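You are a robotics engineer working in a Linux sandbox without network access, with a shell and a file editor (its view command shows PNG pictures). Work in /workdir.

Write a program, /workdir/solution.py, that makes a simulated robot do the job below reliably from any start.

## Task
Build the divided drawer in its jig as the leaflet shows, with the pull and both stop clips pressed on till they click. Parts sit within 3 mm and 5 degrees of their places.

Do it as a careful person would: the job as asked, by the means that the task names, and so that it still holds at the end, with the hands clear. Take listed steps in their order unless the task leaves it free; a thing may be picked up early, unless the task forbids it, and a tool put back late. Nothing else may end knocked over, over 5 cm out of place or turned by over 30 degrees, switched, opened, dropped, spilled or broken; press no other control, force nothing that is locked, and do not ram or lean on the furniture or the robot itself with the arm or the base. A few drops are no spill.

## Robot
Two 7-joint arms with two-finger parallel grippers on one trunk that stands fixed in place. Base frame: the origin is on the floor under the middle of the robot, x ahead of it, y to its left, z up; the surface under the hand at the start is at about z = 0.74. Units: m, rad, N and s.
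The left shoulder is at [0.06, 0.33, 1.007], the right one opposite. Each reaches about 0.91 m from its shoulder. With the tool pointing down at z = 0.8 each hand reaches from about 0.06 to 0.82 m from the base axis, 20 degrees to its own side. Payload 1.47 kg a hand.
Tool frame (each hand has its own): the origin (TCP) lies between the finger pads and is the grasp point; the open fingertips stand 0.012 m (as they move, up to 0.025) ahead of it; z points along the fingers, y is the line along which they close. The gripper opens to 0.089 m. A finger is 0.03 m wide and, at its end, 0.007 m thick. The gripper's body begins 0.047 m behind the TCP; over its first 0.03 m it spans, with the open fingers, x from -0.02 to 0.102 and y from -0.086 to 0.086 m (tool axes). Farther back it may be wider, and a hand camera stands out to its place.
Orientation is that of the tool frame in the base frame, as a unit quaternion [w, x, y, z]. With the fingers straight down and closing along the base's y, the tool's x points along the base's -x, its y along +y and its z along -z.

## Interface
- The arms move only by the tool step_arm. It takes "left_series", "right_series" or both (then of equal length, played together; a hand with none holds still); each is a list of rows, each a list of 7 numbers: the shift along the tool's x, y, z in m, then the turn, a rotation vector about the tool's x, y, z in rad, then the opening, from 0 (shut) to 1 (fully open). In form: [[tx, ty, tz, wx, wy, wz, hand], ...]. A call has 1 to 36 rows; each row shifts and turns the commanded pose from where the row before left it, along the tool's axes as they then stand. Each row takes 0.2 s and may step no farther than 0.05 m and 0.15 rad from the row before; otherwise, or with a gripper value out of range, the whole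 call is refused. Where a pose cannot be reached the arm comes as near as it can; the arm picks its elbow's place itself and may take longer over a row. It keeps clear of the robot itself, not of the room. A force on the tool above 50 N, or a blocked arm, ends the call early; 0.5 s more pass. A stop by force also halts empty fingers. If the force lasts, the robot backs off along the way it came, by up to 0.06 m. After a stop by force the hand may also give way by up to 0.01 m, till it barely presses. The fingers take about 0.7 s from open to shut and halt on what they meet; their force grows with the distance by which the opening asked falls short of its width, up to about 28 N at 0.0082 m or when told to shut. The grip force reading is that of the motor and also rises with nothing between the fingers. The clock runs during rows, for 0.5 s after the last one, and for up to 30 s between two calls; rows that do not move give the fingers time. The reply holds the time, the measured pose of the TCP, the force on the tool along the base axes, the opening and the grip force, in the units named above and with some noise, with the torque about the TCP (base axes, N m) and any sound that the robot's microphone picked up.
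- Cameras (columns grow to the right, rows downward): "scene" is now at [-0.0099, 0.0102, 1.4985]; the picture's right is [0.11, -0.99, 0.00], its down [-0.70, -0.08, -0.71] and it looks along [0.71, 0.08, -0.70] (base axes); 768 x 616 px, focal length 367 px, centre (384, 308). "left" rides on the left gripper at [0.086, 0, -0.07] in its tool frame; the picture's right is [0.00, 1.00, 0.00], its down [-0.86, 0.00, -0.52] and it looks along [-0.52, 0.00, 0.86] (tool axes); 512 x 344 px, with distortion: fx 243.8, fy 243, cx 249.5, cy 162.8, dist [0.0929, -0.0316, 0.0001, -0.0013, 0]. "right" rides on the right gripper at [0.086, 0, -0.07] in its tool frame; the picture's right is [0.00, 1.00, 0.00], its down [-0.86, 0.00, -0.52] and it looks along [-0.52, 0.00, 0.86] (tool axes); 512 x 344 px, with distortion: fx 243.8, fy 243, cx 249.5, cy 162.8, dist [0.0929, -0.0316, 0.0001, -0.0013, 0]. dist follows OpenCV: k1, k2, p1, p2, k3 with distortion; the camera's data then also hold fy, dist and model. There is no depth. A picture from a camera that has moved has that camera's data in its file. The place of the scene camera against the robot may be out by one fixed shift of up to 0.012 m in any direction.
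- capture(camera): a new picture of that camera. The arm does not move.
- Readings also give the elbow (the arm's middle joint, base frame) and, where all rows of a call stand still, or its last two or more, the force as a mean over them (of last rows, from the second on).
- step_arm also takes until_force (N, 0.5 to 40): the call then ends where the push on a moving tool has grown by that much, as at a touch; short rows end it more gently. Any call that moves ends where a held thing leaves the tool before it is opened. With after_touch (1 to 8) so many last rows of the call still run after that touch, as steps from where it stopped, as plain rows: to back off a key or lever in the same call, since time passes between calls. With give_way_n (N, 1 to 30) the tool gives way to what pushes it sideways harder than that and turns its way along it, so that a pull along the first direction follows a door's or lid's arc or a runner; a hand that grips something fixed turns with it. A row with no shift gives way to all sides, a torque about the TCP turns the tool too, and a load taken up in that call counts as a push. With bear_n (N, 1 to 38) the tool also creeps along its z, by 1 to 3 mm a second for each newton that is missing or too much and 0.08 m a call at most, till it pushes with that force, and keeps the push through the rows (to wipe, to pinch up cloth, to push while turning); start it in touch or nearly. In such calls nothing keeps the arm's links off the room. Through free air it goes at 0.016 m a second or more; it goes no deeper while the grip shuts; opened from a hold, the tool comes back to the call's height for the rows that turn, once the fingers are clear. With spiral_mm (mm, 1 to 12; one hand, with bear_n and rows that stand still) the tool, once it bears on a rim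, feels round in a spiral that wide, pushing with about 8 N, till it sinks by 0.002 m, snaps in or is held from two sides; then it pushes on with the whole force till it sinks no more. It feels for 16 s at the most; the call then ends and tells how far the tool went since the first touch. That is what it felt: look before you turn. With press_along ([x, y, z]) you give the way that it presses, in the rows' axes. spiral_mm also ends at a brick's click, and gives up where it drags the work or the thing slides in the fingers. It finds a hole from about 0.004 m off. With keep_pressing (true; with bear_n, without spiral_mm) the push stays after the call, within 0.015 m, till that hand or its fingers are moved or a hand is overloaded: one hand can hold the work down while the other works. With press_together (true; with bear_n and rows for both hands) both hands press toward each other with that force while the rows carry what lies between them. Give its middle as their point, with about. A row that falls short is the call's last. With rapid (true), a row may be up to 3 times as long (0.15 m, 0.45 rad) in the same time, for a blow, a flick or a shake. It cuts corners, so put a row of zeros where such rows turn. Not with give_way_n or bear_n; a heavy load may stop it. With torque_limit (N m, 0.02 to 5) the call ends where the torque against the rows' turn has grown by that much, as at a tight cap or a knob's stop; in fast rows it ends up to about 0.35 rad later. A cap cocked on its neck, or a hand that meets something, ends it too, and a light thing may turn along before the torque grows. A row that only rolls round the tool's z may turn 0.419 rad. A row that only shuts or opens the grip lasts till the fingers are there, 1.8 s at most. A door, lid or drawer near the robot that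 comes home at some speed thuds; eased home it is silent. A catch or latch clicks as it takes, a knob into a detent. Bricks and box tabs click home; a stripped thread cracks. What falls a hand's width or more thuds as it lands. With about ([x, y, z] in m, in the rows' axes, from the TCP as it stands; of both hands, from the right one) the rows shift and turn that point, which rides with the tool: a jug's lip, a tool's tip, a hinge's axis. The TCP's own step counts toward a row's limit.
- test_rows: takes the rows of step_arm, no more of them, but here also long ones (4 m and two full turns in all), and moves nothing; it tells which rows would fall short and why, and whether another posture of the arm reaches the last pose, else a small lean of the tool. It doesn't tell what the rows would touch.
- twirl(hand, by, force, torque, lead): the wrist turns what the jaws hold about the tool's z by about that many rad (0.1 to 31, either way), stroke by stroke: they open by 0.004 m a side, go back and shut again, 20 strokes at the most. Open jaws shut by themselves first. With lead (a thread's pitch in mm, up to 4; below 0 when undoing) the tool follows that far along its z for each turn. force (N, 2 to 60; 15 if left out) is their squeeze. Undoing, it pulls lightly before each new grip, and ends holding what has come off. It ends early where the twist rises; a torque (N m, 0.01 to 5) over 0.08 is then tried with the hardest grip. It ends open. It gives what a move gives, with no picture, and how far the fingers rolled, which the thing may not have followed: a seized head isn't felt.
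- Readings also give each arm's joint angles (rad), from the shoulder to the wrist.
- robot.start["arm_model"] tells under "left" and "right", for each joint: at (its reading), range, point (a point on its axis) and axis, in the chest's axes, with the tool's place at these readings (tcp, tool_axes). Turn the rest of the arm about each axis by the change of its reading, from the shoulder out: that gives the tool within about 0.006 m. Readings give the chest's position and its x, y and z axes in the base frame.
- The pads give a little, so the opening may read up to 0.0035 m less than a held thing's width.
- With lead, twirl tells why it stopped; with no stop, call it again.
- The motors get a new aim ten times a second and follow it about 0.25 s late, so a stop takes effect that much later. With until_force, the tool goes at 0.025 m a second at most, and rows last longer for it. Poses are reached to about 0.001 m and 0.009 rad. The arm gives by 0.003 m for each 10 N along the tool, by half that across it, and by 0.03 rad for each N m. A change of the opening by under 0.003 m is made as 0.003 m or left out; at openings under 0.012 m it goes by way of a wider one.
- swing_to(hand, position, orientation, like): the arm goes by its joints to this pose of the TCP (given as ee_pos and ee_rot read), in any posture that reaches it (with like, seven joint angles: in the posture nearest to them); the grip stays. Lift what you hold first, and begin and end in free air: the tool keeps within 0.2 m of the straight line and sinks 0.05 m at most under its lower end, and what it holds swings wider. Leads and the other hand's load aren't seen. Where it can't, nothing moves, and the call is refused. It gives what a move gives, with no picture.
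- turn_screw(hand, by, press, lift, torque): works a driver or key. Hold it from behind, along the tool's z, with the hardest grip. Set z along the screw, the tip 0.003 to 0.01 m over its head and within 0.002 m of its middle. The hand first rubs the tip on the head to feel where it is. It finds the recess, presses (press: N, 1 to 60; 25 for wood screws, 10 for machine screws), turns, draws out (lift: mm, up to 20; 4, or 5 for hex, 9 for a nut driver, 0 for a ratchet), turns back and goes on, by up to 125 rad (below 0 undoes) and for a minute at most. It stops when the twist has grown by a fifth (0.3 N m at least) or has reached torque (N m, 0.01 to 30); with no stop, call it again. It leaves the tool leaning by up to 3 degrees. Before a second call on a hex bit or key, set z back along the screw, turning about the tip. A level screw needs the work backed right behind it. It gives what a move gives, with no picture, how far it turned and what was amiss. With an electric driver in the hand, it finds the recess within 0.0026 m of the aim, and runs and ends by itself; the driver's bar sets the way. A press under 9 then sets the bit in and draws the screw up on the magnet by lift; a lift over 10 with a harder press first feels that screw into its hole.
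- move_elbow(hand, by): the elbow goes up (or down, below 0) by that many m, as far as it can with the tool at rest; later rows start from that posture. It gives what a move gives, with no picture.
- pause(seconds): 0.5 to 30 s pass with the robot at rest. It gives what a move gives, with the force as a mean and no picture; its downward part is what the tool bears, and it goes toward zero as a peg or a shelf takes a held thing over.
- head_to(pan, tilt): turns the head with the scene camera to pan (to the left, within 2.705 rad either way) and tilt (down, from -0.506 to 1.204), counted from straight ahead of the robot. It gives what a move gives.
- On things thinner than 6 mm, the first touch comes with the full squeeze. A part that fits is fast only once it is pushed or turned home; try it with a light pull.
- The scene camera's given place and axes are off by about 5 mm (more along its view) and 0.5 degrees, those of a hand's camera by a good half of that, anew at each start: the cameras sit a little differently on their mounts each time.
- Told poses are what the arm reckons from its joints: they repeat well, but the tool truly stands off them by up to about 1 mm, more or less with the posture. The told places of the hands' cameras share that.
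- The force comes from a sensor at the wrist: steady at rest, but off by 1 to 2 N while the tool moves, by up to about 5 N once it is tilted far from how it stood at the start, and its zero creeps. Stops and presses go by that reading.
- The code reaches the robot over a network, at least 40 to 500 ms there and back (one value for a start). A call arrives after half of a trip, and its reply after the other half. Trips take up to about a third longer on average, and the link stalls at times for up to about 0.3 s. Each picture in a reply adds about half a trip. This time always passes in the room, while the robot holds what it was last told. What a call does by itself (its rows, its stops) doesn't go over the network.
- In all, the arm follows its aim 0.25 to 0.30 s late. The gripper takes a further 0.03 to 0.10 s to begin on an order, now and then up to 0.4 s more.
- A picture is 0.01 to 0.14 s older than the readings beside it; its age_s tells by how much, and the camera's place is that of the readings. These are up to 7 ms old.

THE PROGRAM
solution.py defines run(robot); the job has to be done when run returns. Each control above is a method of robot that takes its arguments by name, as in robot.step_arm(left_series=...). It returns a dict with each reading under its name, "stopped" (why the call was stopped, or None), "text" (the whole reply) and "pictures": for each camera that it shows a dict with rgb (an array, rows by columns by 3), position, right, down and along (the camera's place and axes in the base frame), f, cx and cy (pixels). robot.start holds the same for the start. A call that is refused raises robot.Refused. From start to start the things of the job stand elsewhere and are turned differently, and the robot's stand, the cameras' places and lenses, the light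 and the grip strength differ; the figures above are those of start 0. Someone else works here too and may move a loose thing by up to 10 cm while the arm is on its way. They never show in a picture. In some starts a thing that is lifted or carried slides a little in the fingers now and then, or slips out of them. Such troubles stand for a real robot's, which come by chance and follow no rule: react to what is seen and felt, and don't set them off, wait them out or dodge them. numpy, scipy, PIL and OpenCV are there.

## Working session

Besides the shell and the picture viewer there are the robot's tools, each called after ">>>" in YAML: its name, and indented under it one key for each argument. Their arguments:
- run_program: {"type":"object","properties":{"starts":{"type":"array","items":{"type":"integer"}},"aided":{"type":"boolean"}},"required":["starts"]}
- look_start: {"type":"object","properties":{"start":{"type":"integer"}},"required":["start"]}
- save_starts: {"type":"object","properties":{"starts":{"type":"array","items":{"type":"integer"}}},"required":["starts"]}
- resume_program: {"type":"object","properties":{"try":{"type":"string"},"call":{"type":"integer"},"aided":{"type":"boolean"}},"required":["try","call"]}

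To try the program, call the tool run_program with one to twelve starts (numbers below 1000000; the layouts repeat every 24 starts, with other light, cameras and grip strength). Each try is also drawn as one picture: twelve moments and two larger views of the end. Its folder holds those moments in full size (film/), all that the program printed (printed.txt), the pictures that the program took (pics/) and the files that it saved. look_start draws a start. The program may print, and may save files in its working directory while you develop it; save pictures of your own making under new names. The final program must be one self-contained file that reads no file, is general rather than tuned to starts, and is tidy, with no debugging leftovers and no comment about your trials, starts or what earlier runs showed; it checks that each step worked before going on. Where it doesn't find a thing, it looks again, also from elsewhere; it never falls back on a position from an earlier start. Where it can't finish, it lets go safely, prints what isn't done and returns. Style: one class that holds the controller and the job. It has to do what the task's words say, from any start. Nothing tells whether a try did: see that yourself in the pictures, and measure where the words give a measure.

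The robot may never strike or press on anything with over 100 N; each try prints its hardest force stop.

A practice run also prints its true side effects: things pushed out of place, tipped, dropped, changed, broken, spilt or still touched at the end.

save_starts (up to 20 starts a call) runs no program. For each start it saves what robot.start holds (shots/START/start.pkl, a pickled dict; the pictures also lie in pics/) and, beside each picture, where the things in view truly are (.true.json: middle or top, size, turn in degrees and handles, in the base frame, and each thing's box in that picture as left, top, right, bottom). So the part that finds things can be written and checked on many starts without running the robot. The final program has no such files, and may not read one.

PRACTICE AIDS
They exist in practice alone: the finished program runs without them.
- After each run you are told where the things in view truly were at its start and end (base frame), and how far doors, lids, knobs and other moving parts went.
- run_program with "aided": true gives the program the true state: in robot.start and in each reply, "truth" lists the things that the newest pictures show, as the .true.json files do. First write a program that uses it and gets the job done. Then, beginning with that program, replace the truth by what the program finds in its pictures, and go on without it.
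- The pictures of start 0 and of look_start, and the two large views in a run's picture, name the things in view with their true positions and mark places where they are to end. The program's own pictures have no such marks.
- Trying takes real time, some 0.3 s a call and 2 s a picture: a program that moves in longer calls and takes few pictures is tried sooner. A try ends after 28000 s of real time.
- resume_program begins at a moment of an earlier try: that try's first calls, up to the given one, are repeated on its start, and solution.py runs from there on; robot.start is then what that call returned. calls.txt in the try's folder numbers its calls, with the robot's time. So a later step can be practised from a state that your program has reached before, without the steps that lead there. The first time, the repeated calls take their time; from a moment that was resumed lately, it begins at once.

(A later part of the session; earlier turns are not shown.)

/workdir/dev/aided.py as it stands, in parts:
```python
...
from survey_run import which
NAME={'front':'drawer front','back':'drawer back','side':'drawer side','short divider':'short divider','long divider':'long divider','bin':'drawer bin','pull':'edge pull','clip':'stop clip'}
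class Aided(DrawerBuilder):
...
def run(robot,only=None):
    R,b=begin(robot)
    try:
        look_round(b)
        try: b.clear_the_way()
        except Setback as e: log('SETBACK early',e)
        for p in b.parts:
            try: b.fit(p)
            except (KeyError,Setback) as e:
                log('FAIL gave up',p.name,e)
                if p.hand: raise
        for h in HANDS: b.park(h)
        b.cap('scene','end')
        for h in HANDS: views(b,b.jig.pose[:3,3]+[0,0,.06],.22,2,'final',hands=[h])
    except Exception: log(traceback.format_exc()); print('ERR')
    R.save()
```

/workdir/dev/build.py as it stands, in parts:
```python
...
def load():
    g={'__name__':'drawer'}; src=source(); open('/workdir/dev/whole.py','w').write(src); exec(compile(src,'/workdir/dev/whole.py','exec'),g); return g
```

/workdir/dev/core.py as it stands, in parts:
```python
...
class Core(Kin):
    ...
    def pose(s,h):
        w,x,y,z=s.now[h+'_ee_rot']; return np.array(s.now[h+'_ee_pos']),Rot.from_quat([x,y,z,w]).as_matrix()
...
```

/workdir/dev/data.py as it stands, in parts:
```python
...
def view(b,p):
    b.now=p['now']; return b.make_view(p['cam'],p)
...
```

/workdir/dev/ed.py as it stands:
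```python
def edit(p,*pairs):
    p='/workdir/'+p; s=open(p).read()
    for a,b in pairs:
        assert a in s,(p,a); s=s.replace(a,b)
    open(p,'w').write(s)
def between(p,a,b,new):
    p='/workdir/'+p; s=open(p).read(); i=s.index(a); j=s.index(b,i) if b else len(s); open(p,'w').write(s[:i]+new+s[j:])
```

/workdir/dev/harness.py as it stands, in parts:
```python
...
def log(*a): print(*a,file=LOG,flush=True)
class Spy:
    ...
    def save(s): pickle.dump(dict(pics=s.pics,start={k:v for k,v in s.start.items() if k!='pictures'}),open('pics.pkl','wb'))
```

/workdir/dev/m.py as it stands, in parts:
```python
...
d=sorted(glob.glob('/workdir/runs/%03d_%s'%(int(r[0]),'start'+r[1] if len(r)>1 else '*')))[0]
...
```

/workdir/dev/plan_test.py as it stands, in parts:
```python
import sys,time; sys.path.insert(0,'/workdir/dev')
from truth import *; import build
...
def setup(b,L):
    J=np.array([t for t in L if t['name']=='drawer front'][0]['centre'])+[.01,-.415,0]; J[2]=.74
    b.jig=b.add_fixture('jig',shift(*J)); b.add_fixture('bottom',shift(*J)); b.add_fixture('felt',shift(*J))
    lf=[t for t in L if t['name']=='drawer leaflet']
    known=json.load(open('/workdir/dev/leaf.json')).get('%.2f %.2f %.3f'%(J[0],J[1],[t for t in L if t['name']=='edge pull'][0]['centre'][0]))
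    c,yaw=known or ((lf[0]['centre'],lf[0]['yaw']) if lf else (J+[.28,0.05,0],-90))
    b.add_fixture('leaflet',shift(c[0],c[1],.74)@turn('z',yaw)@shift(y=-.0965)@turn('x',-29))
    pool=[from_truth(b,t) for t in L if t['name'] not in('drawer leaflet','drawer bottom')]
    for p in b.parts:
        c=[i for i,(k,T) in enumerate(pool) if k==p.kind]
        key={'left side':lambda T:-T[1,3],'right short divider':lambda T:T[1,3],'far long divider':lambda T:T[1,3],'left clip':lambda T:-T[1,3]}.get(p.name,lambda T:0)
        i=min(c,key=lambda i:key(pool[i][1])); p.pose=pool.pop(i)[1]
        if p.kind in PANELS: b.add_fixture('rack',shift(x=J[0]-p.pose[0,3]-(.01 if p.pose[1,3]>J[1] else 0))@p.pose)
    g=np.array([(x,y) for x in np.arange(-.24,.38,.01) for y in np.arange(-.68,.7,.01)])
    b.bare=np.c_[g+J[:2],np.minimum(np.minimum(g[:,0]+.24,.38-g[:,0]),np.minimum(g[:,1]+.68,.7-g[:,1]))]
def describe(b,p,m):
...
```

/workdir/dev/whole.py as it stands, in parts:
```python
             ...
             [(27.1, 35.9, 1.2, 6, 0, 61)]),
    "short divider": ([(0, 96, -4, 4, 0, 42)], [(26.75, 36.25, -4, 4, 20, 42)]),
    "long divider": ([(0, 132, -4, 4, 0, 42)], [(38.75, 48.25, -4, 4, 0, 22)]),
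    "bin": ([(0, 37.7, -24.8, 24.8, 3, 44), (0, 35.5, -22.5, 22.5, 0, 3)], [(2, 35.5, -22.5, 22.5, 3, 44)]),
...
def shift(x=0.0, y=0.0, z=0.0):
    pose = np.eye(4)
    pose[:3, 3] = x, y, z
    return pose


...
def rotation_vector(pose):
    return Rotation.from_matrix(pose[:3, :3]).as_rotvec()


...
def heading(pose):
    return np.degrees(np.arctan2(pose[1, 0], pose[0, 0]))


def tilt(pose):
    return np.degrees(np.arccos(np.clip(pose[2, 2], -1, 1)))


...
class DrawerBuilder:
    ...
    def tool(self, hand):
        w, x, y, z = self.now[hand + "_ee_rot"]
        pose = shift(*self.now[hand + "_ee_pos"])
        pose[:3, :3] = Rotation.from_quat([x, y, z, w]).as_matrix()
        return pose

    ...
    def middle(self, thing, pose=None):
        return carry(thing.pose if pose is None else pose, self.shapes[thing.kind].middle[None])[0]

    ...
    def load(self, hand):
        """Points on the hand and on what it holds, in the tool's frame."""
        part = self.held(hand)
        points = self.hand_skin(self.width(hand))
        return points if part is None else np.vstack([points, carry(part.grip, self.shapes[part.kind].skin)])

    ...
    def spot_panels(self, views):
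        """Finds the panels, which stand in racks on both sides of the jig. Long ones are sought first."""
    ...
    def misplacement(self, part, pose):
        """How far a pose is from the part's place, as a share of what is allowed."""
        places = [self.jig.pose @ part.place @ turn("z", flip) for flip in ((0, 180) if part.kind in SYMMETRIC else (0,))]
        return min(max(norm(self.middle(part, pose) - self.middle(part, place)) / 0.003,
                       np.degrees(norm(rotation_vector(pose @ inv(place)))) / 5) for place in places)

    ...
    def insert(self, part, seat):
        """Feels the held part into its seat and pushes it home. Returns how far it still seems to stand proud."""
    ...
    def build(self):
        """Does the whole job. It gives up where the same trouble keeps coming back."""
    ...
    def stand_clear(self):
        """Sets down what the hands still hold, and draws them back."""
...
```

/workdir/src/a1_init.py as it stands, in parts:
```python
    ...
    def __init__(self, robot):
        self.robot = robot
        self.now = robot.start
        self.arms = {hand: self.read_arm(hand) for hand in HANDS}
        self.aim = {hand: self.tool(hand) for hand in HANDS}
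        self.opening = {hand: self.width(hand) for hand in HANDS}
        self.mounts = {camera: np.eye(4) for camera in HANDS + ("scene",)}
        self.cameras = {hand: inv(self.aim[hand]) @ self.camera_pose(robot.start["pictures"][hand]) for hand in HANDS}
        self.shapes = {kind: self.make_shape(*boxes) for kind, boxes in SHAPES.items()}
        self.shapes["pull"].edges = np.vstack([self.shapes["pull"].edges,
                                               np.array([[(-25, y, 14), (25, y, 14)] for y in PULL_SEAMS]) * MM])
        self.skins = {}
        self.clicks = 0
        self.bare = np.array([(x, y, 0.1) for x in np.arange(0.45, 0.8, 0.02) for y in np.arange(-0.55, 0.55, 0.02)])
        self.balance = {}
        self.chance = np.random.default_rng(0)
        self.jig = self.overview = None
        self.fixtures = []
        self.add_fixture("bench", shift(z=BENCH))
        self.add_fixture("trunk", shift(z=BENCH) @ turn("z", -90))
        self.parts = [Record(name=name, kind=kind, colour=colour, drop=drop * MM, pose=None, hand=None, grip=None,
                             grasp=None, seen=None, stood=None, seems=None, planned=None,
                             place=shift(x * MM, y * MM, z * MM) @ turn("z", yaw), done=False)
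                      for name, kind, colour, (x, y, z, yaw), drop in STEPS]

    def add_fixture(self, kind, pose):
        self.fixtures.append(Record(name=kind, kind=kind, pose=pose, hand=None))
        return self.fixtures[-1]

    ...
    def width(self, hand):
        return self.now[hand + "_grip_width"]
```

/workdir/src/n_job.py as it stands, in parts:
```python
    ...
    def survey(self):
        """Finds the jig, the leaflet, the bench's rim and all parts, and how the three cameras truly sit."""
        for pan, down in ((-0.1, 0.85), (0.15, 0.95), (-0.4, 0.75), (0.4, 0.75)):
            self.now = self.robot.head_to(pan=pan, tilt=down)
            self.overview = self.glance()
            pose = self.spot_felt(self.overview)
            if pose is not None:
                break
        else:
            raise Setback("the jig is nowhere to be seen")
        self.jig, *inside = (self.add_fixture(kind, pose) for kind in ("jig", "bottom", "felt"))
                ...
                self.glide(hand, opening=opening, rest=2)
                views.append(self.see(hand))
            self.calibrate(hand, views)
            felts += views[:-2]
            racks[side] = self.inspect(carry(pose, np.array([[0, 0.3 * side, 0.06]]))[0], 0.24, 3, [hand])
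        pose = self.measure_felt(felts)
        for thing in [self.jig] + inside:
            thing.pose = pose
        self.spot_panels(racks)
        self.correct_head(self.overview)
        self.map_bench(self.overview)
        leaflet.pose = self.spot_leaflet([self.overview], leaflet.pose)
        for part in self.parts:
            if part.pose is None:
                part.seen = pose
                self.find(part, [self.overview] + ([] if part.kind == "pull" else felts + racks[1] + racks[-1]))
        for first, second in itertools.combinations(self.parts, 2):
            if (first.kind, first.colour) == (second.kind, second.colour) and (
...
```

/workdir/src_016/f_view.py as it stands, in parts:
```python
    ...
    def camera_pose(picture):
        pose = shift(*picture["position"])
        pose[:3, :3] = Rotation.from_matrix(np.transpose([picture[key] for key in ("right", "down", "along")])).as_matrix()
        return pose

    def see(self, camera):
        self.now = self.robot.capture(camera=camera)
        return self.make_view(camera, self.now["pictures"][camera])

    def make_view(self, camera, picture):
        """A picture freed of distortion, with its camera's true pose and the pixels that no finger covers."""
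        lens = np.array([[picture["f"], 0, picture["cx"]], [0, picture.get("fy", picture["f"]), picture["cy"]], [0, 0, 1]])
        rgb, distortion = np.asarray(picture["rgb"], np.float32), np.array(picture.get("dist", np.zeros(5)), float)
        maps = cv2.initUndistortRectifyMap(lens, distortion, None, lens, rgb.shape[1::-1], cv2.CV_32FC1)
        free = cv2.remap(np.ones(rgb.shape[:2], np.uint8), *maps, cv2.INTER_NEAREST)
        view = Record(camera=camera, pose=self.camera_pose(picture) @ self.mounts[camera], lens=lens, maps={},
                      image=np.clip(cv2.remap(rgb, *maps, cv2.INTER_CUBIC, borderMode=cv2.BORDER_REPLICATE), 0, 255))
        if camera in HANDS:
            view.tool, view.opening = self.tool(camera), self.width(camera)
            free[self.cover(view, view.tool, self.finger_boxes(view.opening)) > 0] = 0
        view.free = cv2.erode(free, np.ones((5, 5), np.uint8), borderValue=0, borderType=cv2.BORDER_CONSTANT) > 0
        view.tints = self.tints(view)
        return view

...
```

```bash
cd /workdir/dev && cat survey_run.py | head -20; cat truth.py; cat lg.sh; cat m.py; cat > watch.py <<'E'
import sys; sys.path.insert(0,'/workdir/dev')
from harness import *
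import plan_test as PT
NAME={'front':'drawer front','back':'drawer back','side':'drawer side','short divider':'short divider','long divider':'long divider','bin':'drawer bin','pull':'edge pull','clip':'stop clip'}
def r1(x): return np.round(x,1)
class Watch(DrawerBuilder):
    """only logs; the truth never reaches the logic"""
    def see(s,c):
        f=sys._getframe(1); names=[]
        while f and len(names)<3:
            if f.f_code.co_filename.endswith('whole.py') and not f.f_code.co_name.startswith('<'): names.append(f.f_code.co_name+(':'+f.f_locals['part'].name if hasattr(f.f_locals.get('part'),'name') else ''))
            f=f.f_back
        s.robot.tag=' < '.join(names); v=super().see(c); p=s.robot.pics[-1]; v.index=len(s.robot.pics)-1
        p['world']=[(t.name,t.kind,t.pose,t.hand,getattr(t,'grip',None)) for t in s.fixtures+s.parts]; p['mounts']=dict(s.mounts)
        for t in p['truth'] or (): s.known=[u for u in getattr(s,'known',[]) if not(u['name']==t['name'] and norm(np.subtract(u['centre'],t['centre']))<.02)]+[t]
        return v
    def err(s,part,pose,fresh=True):
        if pose is None: return 'no pose'
        c=s.middle(part,pose); L=[t for t in (s.robot.truth if fresh else getattr(s,'known',[])) or () if t['name']==NAME[part.kind]]
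        o='at %s yaw %.1f tilt %.1f'%(np.round(c*1e3),heading(pose),tilt(pose))
        if not L: return o+' (no truth)'
        t=min(L,key=lambda t:norm(t['centre']-c))
        return o+' | truth-est %s yaw %s tilt %s'%(r1((t['centre']-c)*1e3),t['yaw'],t['tilt'])
    def likeness(s,*a):
        r=super().likeness(*a); s.last=r; return r
    def survey(s):
        super().survey(); log('SURVEY jig',r1(s.jig.pose[:3,3]*1e3),r1(heading(s.jig.pose)),'t%.0f'%s.now['time'])
        for p in s.parts: log('  S',p.name,s.err(p,p.pose,False))
    def calibrate(s,h,v):
        r=super().calibrate(h,v); log('CALIB',h,round(r,2),r1(s.mounts[h][:3,3]*1e3),r1(np.degrees(rotation_vector(s.mounts[h])))); return r
    def spot_leaflet(s,*a):
        r=super().spot_leaflet(*a); log('LEAFLET',r if r is None else (r1(r[:3,3]*1e3),r1(heading(r)))); return r
    def identify(s,part,place,views):
        t0=time.process_time(); g=super().identify(part,place,views); log('IDENT',part.name,'from',np.round(place*1e3),'pics',[v.index for v in views],'score %.2f'%g.score,s.err(part,g.pose),'cpu %.0f'%(time.process_time()-t0)); return g
    def look_at(s,part,views):
        old=part.pose
        try: super().look_at(part,views)
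        finally: log('LOOK',part.name,len(views),'score %.2f'%s.last[0],'moved',r1((s.middle(part,part.pose if part.pose is not None else part.seen)-s.middle(part,old))*1e3),s.err(part,part.pose))
    def look_at_held(s,part):
        old=part.grip; super().look_at_held(part); d=part.grip@inv(old)
        log('HELD',part.name,'slide',r1(d[:3,3]*1e3),r1(np.degrees(rotation_vector(d))),s.err(part,s.tool(part.hand)@part.grip))
    def is_seated(s,part,views):
        r=super().is_seated(part,views); log('SEATED' if r else 'FAIL NOT SEATED',part.name,'score %.2f'%s.guess.score,'mis %.2f'%s.misplacement(part,s.guess.pose),s.err(part,s.jig.pose@part.place),'t%.0f'%s.now['time']); return r
    def locate(s,*a,**k):
        r=super().locate(*a,**k); s.guess=r[0] if r else None; return r
    def forget(s,part): log('FORGET',part.name,'by',sys._getframe(1).f_code.co_name); super().forget(part)
    def make_move(s,part,move):
        log('MOVE',part.name,PT.describe(s,part,move)); super().make_move(part,move)
    def advance(s):
        try: super().advance()
        except (Setback,s.robot.Refused) as e: log('SETBACK',e); raise
def run(robot,cls=Watch):
    R=Spy(robot); b=cls(R)
    try:
        try: b.build(); log('BUILT t%.0f'%b.now['time']); print('built')
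        except (Setback,robot.Refused) as e: log('FAIL gave up',e); print('gave up',e)
        b.stand_clear()
    except Exception: log(traceback.format_exc()); print('ERR',traceback.format_exc()[-300:])
    R.save()
E
printf 'import sys; sys.path.insert(0,"/workdir/dev")\nfrom watch import run\n' > ../solution.py; cat ../solution.py; cd /workdir/dev; python3 -c "import watch"
```

```text
import sys; sys.path.insert(0,'/workdir/dev')
from harness import *
import plan_test as PT
def which(robot):
    for st in range(24):
        s=pickle.load(open(f'/workdir/shots/{st}/start.pkl','rb'))
        if np.allclose(s['left_ee_pos'],robot.start['left_ee_pos'],atol=2e-4) and np.allclose(s['right_ee_pos'],robot.start['right_ee_pos'],atol=2e-4): return st
    b=[t for t in robot.start['truth']]
    return max(range(24),key=lambda st:sum(any(t['name']==u['name'] and norm(np.subtract(t['centre'],u['centre']))<.002 for u in PT.layout(st)) for t in b))
def run(robot):
    R=Spy(robot); b=DrawerBuilder(R); st=which(robot); log('layout',st)
    PT.setup(b,PT.layout(st)); J=b.jig.pose
    lf=[t for t in b.fixtures if t.kind=='leaflet'][0]; lf.pose=shift(x=-.01)@lf.pose
    def cap(c,tag): R.tag=tag; R.capture(camera=c)
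    def view(h,target,az,lean,dist,tag,opening=None,roll=0):
        # camera looks at target
        for l in (lean,lean+10,lean+20,lean+30):
            T=turn('z',az)@turn('y',-l)@turn('x',180)@turn('z',roll)
            along=T[:3,:3]@[-.5168,0,.8561]
            T[:3,3]=np.array(target)-dist*along-T[:3,:3]@[.086,0,-.07]
import json,pickle,glob,numpy as np
def layout(st):
    out={}
    for f in sorted(glob.glob(f'/workdir/shots/{st}/pics/*.true.json')):
        for t in json.load(open(f))['things']: out[(t['name'],tuple(t['centre']))]=t
    return list(out.values())
# compact view of a log: moves, setbacks, results, stops
for d in "$@"; do echo "== $d"; grep -E '^(layout|leaflet|MOVE|DONE|SETBACK|FAIL|.*Error|.*REFUSED|.*stopped)' $d/log.txt | sed -E 's/array//; s/np.float64//g' | awk '/^leaflet/{if(l++)next} /^MOVE/{printf "\n%s", substr($0,6); next} /^DONE/{sub(/^DONE [a-z ]+/,""); printf " => %s",$0; next} {printf " | %s",$0}' | cut -c1-220; echo; done
import sys,glob; sys.path.insert(0,'/workdir/dev')
from mont import *
r=sys.argv[1].split(':')
d=sorted(glob.glob('/workdir/runs/%03d_%s'%(int(r[0]),'start'+r[1] if len(r)>1 else '*')))[0]
p=pickle.load(open(d+'/pics.pkl','rb'))
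if isinstance(p,dict): p=p['pics']
def parse(s):
    o=[]
    for a in s.split(','):
        if '-' in a[1:]: x,y=a.split('-'); o+=range(int(x),min(int(y)+1,len(p)))
        else: o.append(int(a))
    return o
idx=parse(sys.argv[2]) if len(sys.argv)>2 and sys.argv[2]!='all' else range(len(p))
cols=int(sys.argv[3]) if len(sys.argv)>3 else 3
sc=float(sys.argv[4]) if len(sys.argv)>4 else 1
mont([Image.fromarray(p[i]['rgb']).resize((512,344)) if p[i]['cam']=='scene' else Image.fromarray(p[i]['rgb']) for i in idx],cols,'/workdir/dev/a.png',sc,[f'{i} '+p[i]['tag'] for i in idx])
print(len(p))
import sys; sys.path.insert(0,"/workdir/dev")
from watch import run
```

>>> run_program:
  starts: [13,20,9]
  aided: true

```text
start 13: the program ran to its end; ended at 14 s after 8 calls; force stops 0; side effects: none; picture: runs/017_start13/film.png
truly, at the start (base frame, m): drawer front middle [0.7, 0.445, 0.778], turned 0.0 degrees; drawer back middle [0.7, 0.395, 0.778], turned 0.0 degrees; drawer side middle [0.71, -0.238, 0.774], turned 0.0 degrees; short divider middle [0.705, 0.252, 0.765], turned 0.0 degrees; long divider middle [0.7, 0.345, 0.765], turned 0.0 degrees; drawer side middle [0.71, -0.285, 0.774], turned 0.0 degrees; short divider middle [0.705, -0.192, 0.765], turned 0.0 degrees; long divider middle [0.7, 0.298, 0.765], turned 0.0 degrees; drawer bin middle [0.871, -0.466, 0.762], turned -37.0 degrees; drawer bin middle [0.668, -0.415, 0.762], turned -98.0 degrees; drawer bin middle [0.793, -0.373, 0.762], turned -2.0 degrees; stop clip middle [0.569, 0.059, 0.75], turned 143.0 degrees; stop clip middle [0.538, -0.011, 0.75], turned -130.0 degrees; edge pull middle [0.565, -0.436, 0.747], turned -180.0 degrees; drawer bottom middle [0.71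, 0.03, 0.747], turned -90.0 degrees
truly, at the end (base frame, m): drawer front middle [0.7, 0.445, 0.778], turned 0.0 degrees; drawer back middle [0.7, 0.395, 0.778], turned 0.0 degrees; drawer side middle [0.71, -0.238, 0.774], turned 0.0 degrees; short divider middle [0.705, 0.252, 0.765], turned 0.0 degrees; long divider middle [0.7, 0.345, 0.765], turned 0.0 degrees; drawer side middle [0.71, -0.285, 0.774], turned 0.0 degrees; short divider middle [0.705, -0.192, 0.765], turned 0.0 degrees; long divider middle [0.7, 0.298, 0.765], turned 0.0 degrees; drawer bin middle [0.871, -0.466, 0.762], turned -37.0 degrees; drawer bin middle [0.668, -0.415, 0.762], turned -98.0 degrees; drawer bin middle [0.793, -0.373, 0.762], turned -2.0 degrees; stop clip middle [0.569, 0.059, 0.75], turned 143.0 degrees; stop clip middle [0.538, -0.011, 0.75], turned -130.0 degrees; edge pull middle [0.565, -0.436, 0.747], turned -180.0 degrees
ERR le "/workdir/dev/whole.py", line 387, in load
    points = self.hand_skin(self.width(hand))
                            ~~~~~~~~~~^^^^^^
  File "/workdir/dev/whole.py", line 212, in width
    return self.now[hand + "_grip_width"]
           ~~~~~~~~^^^^^^^^^^^^^^^^^^^^^^
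KeyError: 'left_grip_width'

start 20: the program ran to its end; ended at 9 s after 4 calls; force stops 0; side effects: none; picture: runs/017_start20/film.png
truly, at the start (base frame, m): drawer front middle [0.55, 0.445, 0.778], turned 0.0 degrees; drawer back middle [0.55, 0.395, 0.778], turned 0.0 degrees; drawer side middle [0.56, -0.238, 0.774], turned 0.0 degrees; short divider middle [0.555, 0.252, 0.765], turned 0.0 degrees; long divider middle [0.55, 0.345, 0.765], turned 0.0 degrees; drawer side middle [0.56, -0.285, 0.774], turned 0.0 degrees; short divider middle [0.555, -0.192, 0.765], turned 0.0 degrees; long divider middle [0.55, 0.298, 0.765], turned 0.0 degrees; drawer bin middle [0.737, -0.455, 0.762], turned 73.0 degrees; drawer bin middle [0.79, -0.182, 0.762], turned -53.0 degrees; drawer bin middle [0.815, -0.342, 0.762], turned 109.0 degrees; stop clip middle [0.658, -0.41, 0.75], turned 50.0 degrees; stop clip middle [0.376, -0.463, 0.75], turned -13.0 degrees; edge pull middle [0.394, -0.366, 0.747], turned -36.0 degrees; drawer bottom middle [0.56, 0.03, 0.747], turned -90.0 degrees
truly, at the end (base frame, m): drawer front middle [0.55, 0.445, 0.778], turned 0.0 degrees; drawer back middle [0.55, 0.395, 0.778], turned 0.0 degrees; drawer side middle [0.56, -0.238, 0.774], turned 0.0 degrees; short divider middle [0.555, 0.252, 0.765], turned 0.0 degrees; long divider middle [0.55, 0.345, 0.765], turned 0.0 degrees; drawer side middle [0.56, -0.285, 0.774], turned 0.0 degrees; short divider middle [0.555, -0.192, 0.765], turned 0.0 degrees; long divider middle [0.55, 0.298, 0.765], turned 0.0 degrees; drawer bin middle [0.737, -0.455, 0.762], turned 73.0 degrees; drawer bin middle [0.79, -0.182, 0.762], turned -53.0 degrees;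 drawer bin middle [0.815, -0.342, 0.762], turned 109.0 degrees; stop clip middle [0.658, -0.41, 0.75], turned 50.0 degrees; stop clip middle [0.376, -0.463, 0.75], turned -13.0 degrees; edge pull middle [0.394, -0.366, 0.747], turned -36.0 degrees
ERR le "/workdir/dev/whole.py", line 387, in load
    points = self.hand_skin(self.width(hand))
                            ~~~~~~~~~~^^^^^^
  File "/workdir/dev/whole.py", line 212, in width
    return self.now[hand + "_grip_width"]
           ~~~~~~~~^^^^^^^^^^^^^^^^^^^^^^
KeyError: 'left_grip_width'

start 9: the program ran to its end; ended at 10 s after 4 calls; force stops 0; side effects: none; picture: runs/017_start9/film.png
truly, at the start (base frame, m): drawer front middle [0.7, 0.345, 0.778], turned 0.0 degrees; drawer back middle [0.7, 0.295, 0.778], turned 0.0 degrees; drawer side middle [0.71, -0.338, 0.774], turned 0.0 degrees; short divider middle [0.705, 0.152, 0.765], turned 0.0 degrees; long divider middle [0.7, 0.245, 0.765], turned 0.0 degrees; drawer side middle [0.71, -0.385, 0.774], turned 0.0 degrees; short divider middle [0.705, -0.292, 0.765], turned 0.0 degrees; long divider middle [0.7, 0.198, 0.765], turned 0.0 degrees; drawer bin middle [0.893, -0.326, 0.762], turned 84.0 degrees; drawer bin middle [0.55, -0.373, 0.762], turned 175.0 degrees; drawer bin middle [0.908, -0.484, 0.762], turned -143.0 degrees; stop clip middle [0.845, -0.572, 0.75], turned -106.0 degrees; stop clip middle [0.683, -0.253, 0.75], turned 79.0 degrees; edge pull middle [0.55, -0.56, 0.747], turned -161.0 degrees
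truly, at the end (base frame, m): drawer front middle [0.7, 0.345, 0.778], turned 0.0 degrees; drawer back middle [0.7, 0.295, 0.778], turned 0.0 degrees; drawer side middle [0.71, -0.338, 0.774], turned 0.0 degrees; short divider middle [0.705, 0.152, 0.765], turned 0.0 degrees; long divider middle [0.7, 0.245, 0.765], turned 0.0 degrees; drawer side middle [0.71, -0.385, 0.774], turned 0.0 degrees; short divider middle [0.705, -0.292, 0.765], turned 0.0 degrees; long divider middle [0.7, 0.198, 0.765], turned 0.0 degrees; drawer bin middle [0.893, -0.326, 0.762], turned 84.0 degrees; drawer bin middle [0.55, -0.373, 0.762], turned 175.0 degrees; drawer bin middle [0.908, -0.484, 0.762], turned -143.0 degrees; stop clip middle [0.845, -0.572, 0.75], turned -106.0 degrees; stop clip middle [0.683, -0.253, 0.75], turned 79.0 degrees; edge pull middle [0.55, -0.56, 0.747], turned -161.0 degrees
ERR le "/workdir/dev/whole.py", line 387, in load
    points = self.hand_skin(self.width(hand))
                            ~~~~~~~~~~^^^^^^
  File "/workdir/dev/whole.py", line 212, in width
    return self.now[hand + "_grip_width"]
           ~~~~~~~~^^^^^^^^^^^^^^^^^^^^^^
KeyError: 'left_grip_width'
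```

```bash
cd /workdir && python3 -c "
import pickle
d=pickle.load(open('runs/017_start13/pics.pkl','rb'))
for p in d['pics']: print(p['cam'],p['now'], [k for k in p if k not in('now',)])
"; grep -n "now" dev/harness.py | head; cat runs/017_start13/log.txt | head -20; git -C /workdir log --oneline 2>/dev/null | head -3; python3 -c "
import pickle
d=pickle.load(open('/workdir/runs/016_start13/pics.pkl','rb'))
print(d['pics'][3]['now'].keys())"
```

```text
scene {'stopped': None, 'taken': ''} ['position', 'right', 'down', 'along', 'f', 'cx', 'cy', 'age_s', 'rgb', 'cam', 'tag', 'n', 'truth', 'world', 'mounts']
11:        s.r=robot; s.Refused=robot.Refused; s.start=dict(robot.start); s.pics=[]; s.now=robot.start; s.truth=robot.start.get('truth'); s.n=0; s.tag=''
19:                c=kw['camera']; p=dict(r['pictures'][c]); p.update(cam=c,tag=s.tag,n=s.n,truth=r.get('truth'),now={k:v for k,v in r.items() if k not in('pictures','text','truth','arm_model')})
22:                s.now=r; h=kw.get('hand') or ('left' if 'left_series' in kw else 'right')
1 head_ r 0 t1 [ 544.3 -218.   994.9] F [-0.1  0.1  0. ] w88.8 {'pan': -0.1, 'tilt': 0.85}
2 swing l 0 t3 [497.7 312.6 916.6] F [-0.7 -0.6  0.2] w88.8 
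3 swing l 0 t5 [ 473.1  371.6 1009.2] F [-1.4 -0.4  0.6] w88.8 
4 swing l 0 t7 [ 409.4  398.5 1152.3] F [-1.3 -0.3  0.3] w88.8 
5 swing l 0 t8 [ 331.   486.7 1071.5] F [-0.8 -0.2  0.4] w88.8 
6 swing l 0 t10 [ 199.6  550.2 1051.8] F [-0.2 -0.2 -0.2] w88.8 
7 swing r 0 t14 [ 199.9 -550.  1052.5] F [-0.3 -0.2 -0.1] w88.8 
8 pic 0 scene glance < survey < build
LEAFLET (array([925.2,  31.7, 740. ]), np.float64(-98.8))
Traceback (most recent call last):
  File "/workdir/dev/watch.py", line 55, in run
    try: b.build(); log('BUILT t%.0f'%b.now['time']); print('built')
         ~~~~~~~^^
  File "/workdir/dev/whole.py", line 1688, in build
    self.survey()
    ~~~~~~~~~~~^^
  File "/workdir/dev/watch.py", line 27, in survey
    super().survey(); log('SURVEY jig',r1(s.jig.pose[:3,3]*1e3),r1(heading(s.jig.pose)),'t%.0f'%s.now['time'])
    ~~~~~~~~~~~~~~^^
  File "/workdir/dev/whole.py", line 1629, in survey
dict_keys(['stopped', 'time', 'left_ee_pos', 'left_ee_rot', 'left_ft_force', 'left_mean force', 'left_ft_torque', 'left_grip_width', 'left_grip_force', 'left_joint angles', 'left_elbow', 'right_ee_pos', 'right_ee_rot', 'right_ft_force', 'right_mean force', 'right_ft_torque', 'right_grip_width', 'right_grip_force', 'right_joint angles', 'right_elbow', "left joints allow a turn about the tool's z of", 'chest position', 'chest axes', 'head pan, tilt'])
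```

```bash
cd /workdir/dev && cat > e2.py <<'E'
from ed import *
edit('src/f_view.py',
('''        self.now = self.robot.capture(camera=camera)
        return self.make_view(camera, self.now["pictures"][camera])''','''        return self.make_view(camera, self.robot.capture(camera=camera)["pictures"][camera])'''),
('view.tool, view.opening = self.tool(camera), self.width(camera)','view.tool, view.opening = self.camera_pose(picture) @ inv(self.cameras[camera]), self.width(camera)'))
edit('src/a1_init.py',('''        self.add_fixture("bench", shift(z=BENCH))''','''        self.bench = self.add_fixture("bench", shift(z=BENCH))'''))
edit('src/n_job.py',('''        for pan, down in''','''        self.bench.pose = shift(z=BENCH + 0.06)
        for pan, down in'''),
('''        self.spot_panels(racks)
''','''        self.bench.pose = shift(z=BENCH)
        self.spot_panels(racks)
'''))
edit('dev/harness.py',("now={k:v for k,v in r.items() if k not in","now={k:v for k,v in s.now.items() if k not in"))
E
python3 e2.py; python3 - <<'E'
import pickle,numpy as np
for st in range(28):
    s=pickle.load(open(f'/workdir/shots/{st}/start.pkl','rb')); print(st,np.round(s['left_ee_pos'],2),np.round(s['right_ee_pos'],2),end=' | ' if st%2==0 else '\n')
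E
```

```text
0 [0.41 0.21 1.05] [ 0.43 -0.16  1.01] | 1 [0.49 0.12 1.04] [ 0.43 -0.32  1.  ]
2 [0.43 0.16 1.05] [ 0.56 -0.24  0.99] | 3 [0.47 0.16 0.98] [ 0.44 -0.15  1.05]
4 [0.44 0.14 1.06] [ 0.48 -0.23  1.01] | 5 [0.47 0.24 1.03] [ 0.42 -0.2   1.09]
6 [0.44 0.13 1.01] [ 0.43 -0.17  1.05] | 7 [0.47 0.23 0.99] [ 0.42 -0.19  1.04]
8 [0.34 0.62 1.02] [ 0.44 -0.13  1.04] | 9 [0.48 0.63 1.  ] [ 0.32 -0.64  0.99]
10 [0.46 0.2  1.06] [ 0.42 -0.2   1.04] | 11 [0.5  0.61 1.  ] [ 0.3  -0.65  1.03]
12 [0.45 0.12 0.98] [ 0.43 -0.28  1.07] | 13 [0.53 0.25 0.98] [ 0.54 -0.22  0.99]
14 [0.38 0.1  1.06] [ 0.43 -0.18  1.08] | 15 [0.33 0.62 1.06] [ 0.37 -0.58  1.08]
16 [0.42 0.2  1.09] [ 0.4  -0.23  1.08] | 17 [0.41 0.53 1.08] [ 0.43 -0.32  1.  ]
18 [0.45 0.12 1.03] [ 0.46 -0.38  1.01] | 19 [0.45 0.12 0.99] [ 0.52 -0.26  1.  ]
20 [0.44 0.15 1.07] [ 0.43 -0.16  1.07] | 21 [0.47 0.65 1.  ] [ 0.33 -0.63  1.05]
22 [0.39 0.06 1.07] [ 0.45 -0.29  1.04] | 23 [0.45 0.12 1.02] [ 0.47 -0.36  0.98]
24 [0.43 0.18 1.03] [ 0.43 -0.16  1.05] | 25 [0.46 0.06 1.01] [ 0.39 -0.25  1.06]
26 [0.44 0.13 1.02] [ 0.33 -0.62  1.02] | 27 [0.48 0.24 0.99] [ 0.41 -0.21  1.06]
```

>>> run_program:
  starts: [13,20,9]
  aided: true

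```text
start 13: the program ran to its end; ended at 1002 s after 482 calls; force stops 0; side effects: none; picture: runs/018_start13/film.png
truly, at the start (base frame, m): drawer front middle [0.7, 0.445, 0.778], turned 0.0 degrees; drawer back middle [0.7, 0.395, 0.778], turned 0.0 degrees; drawer side middle [0.71, -0.238, 0.774], turned 0.0 degrees; short divider middle [0.705, 0.252, 0.765], turned 0.0 degrees; long divider middle [0.7, 0.345, 0.765], turned 0.0 degrees; drawer side middle [0.71, -0.285, 0.774], turned 0.0 degrees; short divider middle [0.705, -0.192, 0.765], turned 0.0 degrees; long divider middle [0.7, 0.298, 0.765], turned 0.0 degrees; drawer bin middle [0.871, -0.466, 0.762], turned -37.0 degrees; drawer bin middle [0.668, -0.415, 0.762], turned -98.0 degrees; drawer bin middle [0.793, -0.373, 0.762], turned -2.0 degrees; stop clip middle [0.569, 0.059, 0.75], turned 143.0 degrees; stop clip middle [0.538, -0.011, 0.75], turned -130.0 degrees; edge pull middle [0.565, -0.436, 0.747], turned -180.0 degrees; drawer bottom middle [0.71, 0.03, 0.747], turned -90.0 degrees
truly, at the end (base frame, m): drawer front middle [0.613, 0.03, 0.781], turned -90.0 degrees; drawer back middle [0.807, 0.03, 0.781], turned -90.0 degrees; drawer side middle [0.711, 0.165, 0.784], turned 0.0 degrees; short divider middle [0.705, 0.252, 0.765], turned 0.0 degrees; long divider middle [0.7, 0.345, 0.765], turned 0.0 degrees; drawer side middle [0.709, -0.103, 0.784], turned 180.0 degrees; short divider middle [0.71, -0.15, 0.755], turned 0.0 degrees; long divider middle [0.7, 0.298, 0.765], turned 0.0 degrees; drawer bin middle [0.871, -0.466, 0.762], turned -37.0 degrees; drawer bin middle [0.668, -0.415, 0.762], turned -98.0 degrees; drawer bin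 middle [0.793, -0.373, 0.762], turned -2.0 degrees; stop clip middle [0.498, 0.082, 0.754], turned 90.0 degrees; stop clip middle [0.538, -0.011, 0.75], turned -130.0 degrees; edge pull middle [0.565, -0.436, 0.747], turned -180.0 degrees
gave up no hand gets at the right short divider

start 20: the program ran to its end; ended at 2445 s after 1275 calls; force stops 0; side effects: none; picture: runs/018_start20/film.png
truly, at the start (base frame, m): drawer front middle [0.55, 0.445, 0.778], turned 0.0 degrees; drawer back middle [0.55, 0.395, 0.778], turned 0.0 degrees; drawer side middle [0.56, -0.238, 0.774], turned 0.0 degrees; short divider middle [0.555, 0.252, 0.765], turned 0.0 degrees; long divider middle [0.55, 0.345, 0.765], turned 0.0 degrees; drawer side middle [0.56, -0.285, 0.774], turned 0.0 degrees; short divider middle [0.555, -0.192, 0.765], turned 0.0 degrees; long divider middle [0.55, 0.298, 0.765], turned 0.0 degrees; drawer bin middle [0.737, -0.455, 0.762], turned 73.0 degrees; drawer bin middle [0.79, -0.182, 0.762], turned -53.0 degrees; drawer bin middle [0.815, -0.342, 0.762], turned 109.0 degrees; stop clip middle [0.658, -0.41, 0.75], turned 50.0 degrees; stop clip middle [0.376, -0.463, 0.75], turned -13.0 degrees; edge pull middle [0.394, -0.366, 0.747], turned -36.0 degrees; drawer bottom middle [0.56, 0.03, 0.747], turned -90.0 degrees
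truly, at the end (base frame, m): drawer front middle [0.463, 0.03, 0.781], turned -90.0 degrees; drawer back middle [0.657, 0.03, 0.781], turned -90.0 degrees; drawer side middle [0.56, 0.164, 0.784], turned 0.0 degrees; short divider middle [0.56, 0.074, 0.775], turned 0.0 degrees; long divider middle [0.591, 0.03, 0.775], turned -90.0 degrees; drawer side middle [0.56, -0.104, 0.784], turned -180.0 degrees; short divider middle [0.56, -0.014, 0.775], turned 0.0 degrees; long divider middle [0.529, 0.03, 0.775], turned -90.0 degrees; drawer bin middle [0.623, 0.119, 0.776], turned 90.0 degrees; drawer bin middle [0.624, 0.03, 0.776], turned -90.0 degrees; drawer bin middle [0.624, -0.057, 0.776], turned 90.0 degrees; stop clip middle [0.657, 0.12, 0.815], turned 90.0 degrees; stop clip middle [0.657, -0.06, 0.815], turned 90.0 degrees; edge pull middle [0.453, 0.03, 0.808], turned -90.0 degrees
built

start 9: the program ran to its end; ended at 490 s after 245 calls; force stops 0; side effects: none; picture: runs/018_start9/film.png
truly, at the start (base frame, m): drawer front middle [0.7, 0.345, 0.778], turned 0.0 degrees; drawer back middle [0.7, 0.295, 0.778], turned 0.0 degrees; drawer side middle [0.71, -0.338, 0.774], turned 0.0 degrees; short divider middle [0.705, 0.152, 0.765], turned 0.0 degrees; long divider middle [0.7, 0.245, 0.765], turned 0.0 degrees; drawer side middle [0.71, -0.385, 0.774], turned 0.0 degrees; short divider middle [0.705, -0.292, 0.765], turned 0.0 degrees; long divider middle [0.7, 0.198, 0.765], turned 0.0 degrees; drawer bin middle [0.893, -0.326, 0.762], turned 84.0 degrees; drawer bin middle [0.55, -0.373, 0.762], turned 175.0 degrees; drawer bin middle [0.908, -0.484, 0.762], turned -143.0 degrees; stop clip middle [0.845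, -0.572, 0.75], turned -106.0 degrees; stop clip middle [0.683, -0.253, 0.75], turned 79.0 degrees; edge pull middle [0.55, -0.56, 0.747], turned -161.0 degrees
truly, at the end (base frame, m): drawer front middle [0.7, 0.345, 0.778], turned 0.0 degrees; drawer back middle [0.7, 0.295, 0.778], turned 0.0 degrees; drawer side middle [0.71, -0.338, 0.774], turned 0.0 degrees; short divider middle [0.705, 0.152, 0.765], turned 0.0 degrees; long divider middle [0.7, 0.245, 0.765], turned 0.0 degrees; drawer side middle [0.71, -0.385, 0.774], turned 0.0 degrees; short divider middle [0.705, -0.292, 0.765], turned 0.0 degrees; long divider middle [0.7, 0.198, 0.765], turned 0.0 degrees; drawer bin middle [0.893, -0.326, 0.762], turned 84.0 degrees; drawer bin middle [0.55, -0.373, 0.762], turned 175.0 degrees; drawer bin middle [0.908, -0.484, 0.762], turned -143.0 degrees; stop clip middle [0.845, -0.572, 0.75], turned -106.0 degrees; stop clip middle [0.683, -0.253, 0.75], turned 79.0 degrees; edge pull middle [0.55, -0.56, 0.747], turned -161.0 degrees
gave up the right clip is nowhere to be seen
```

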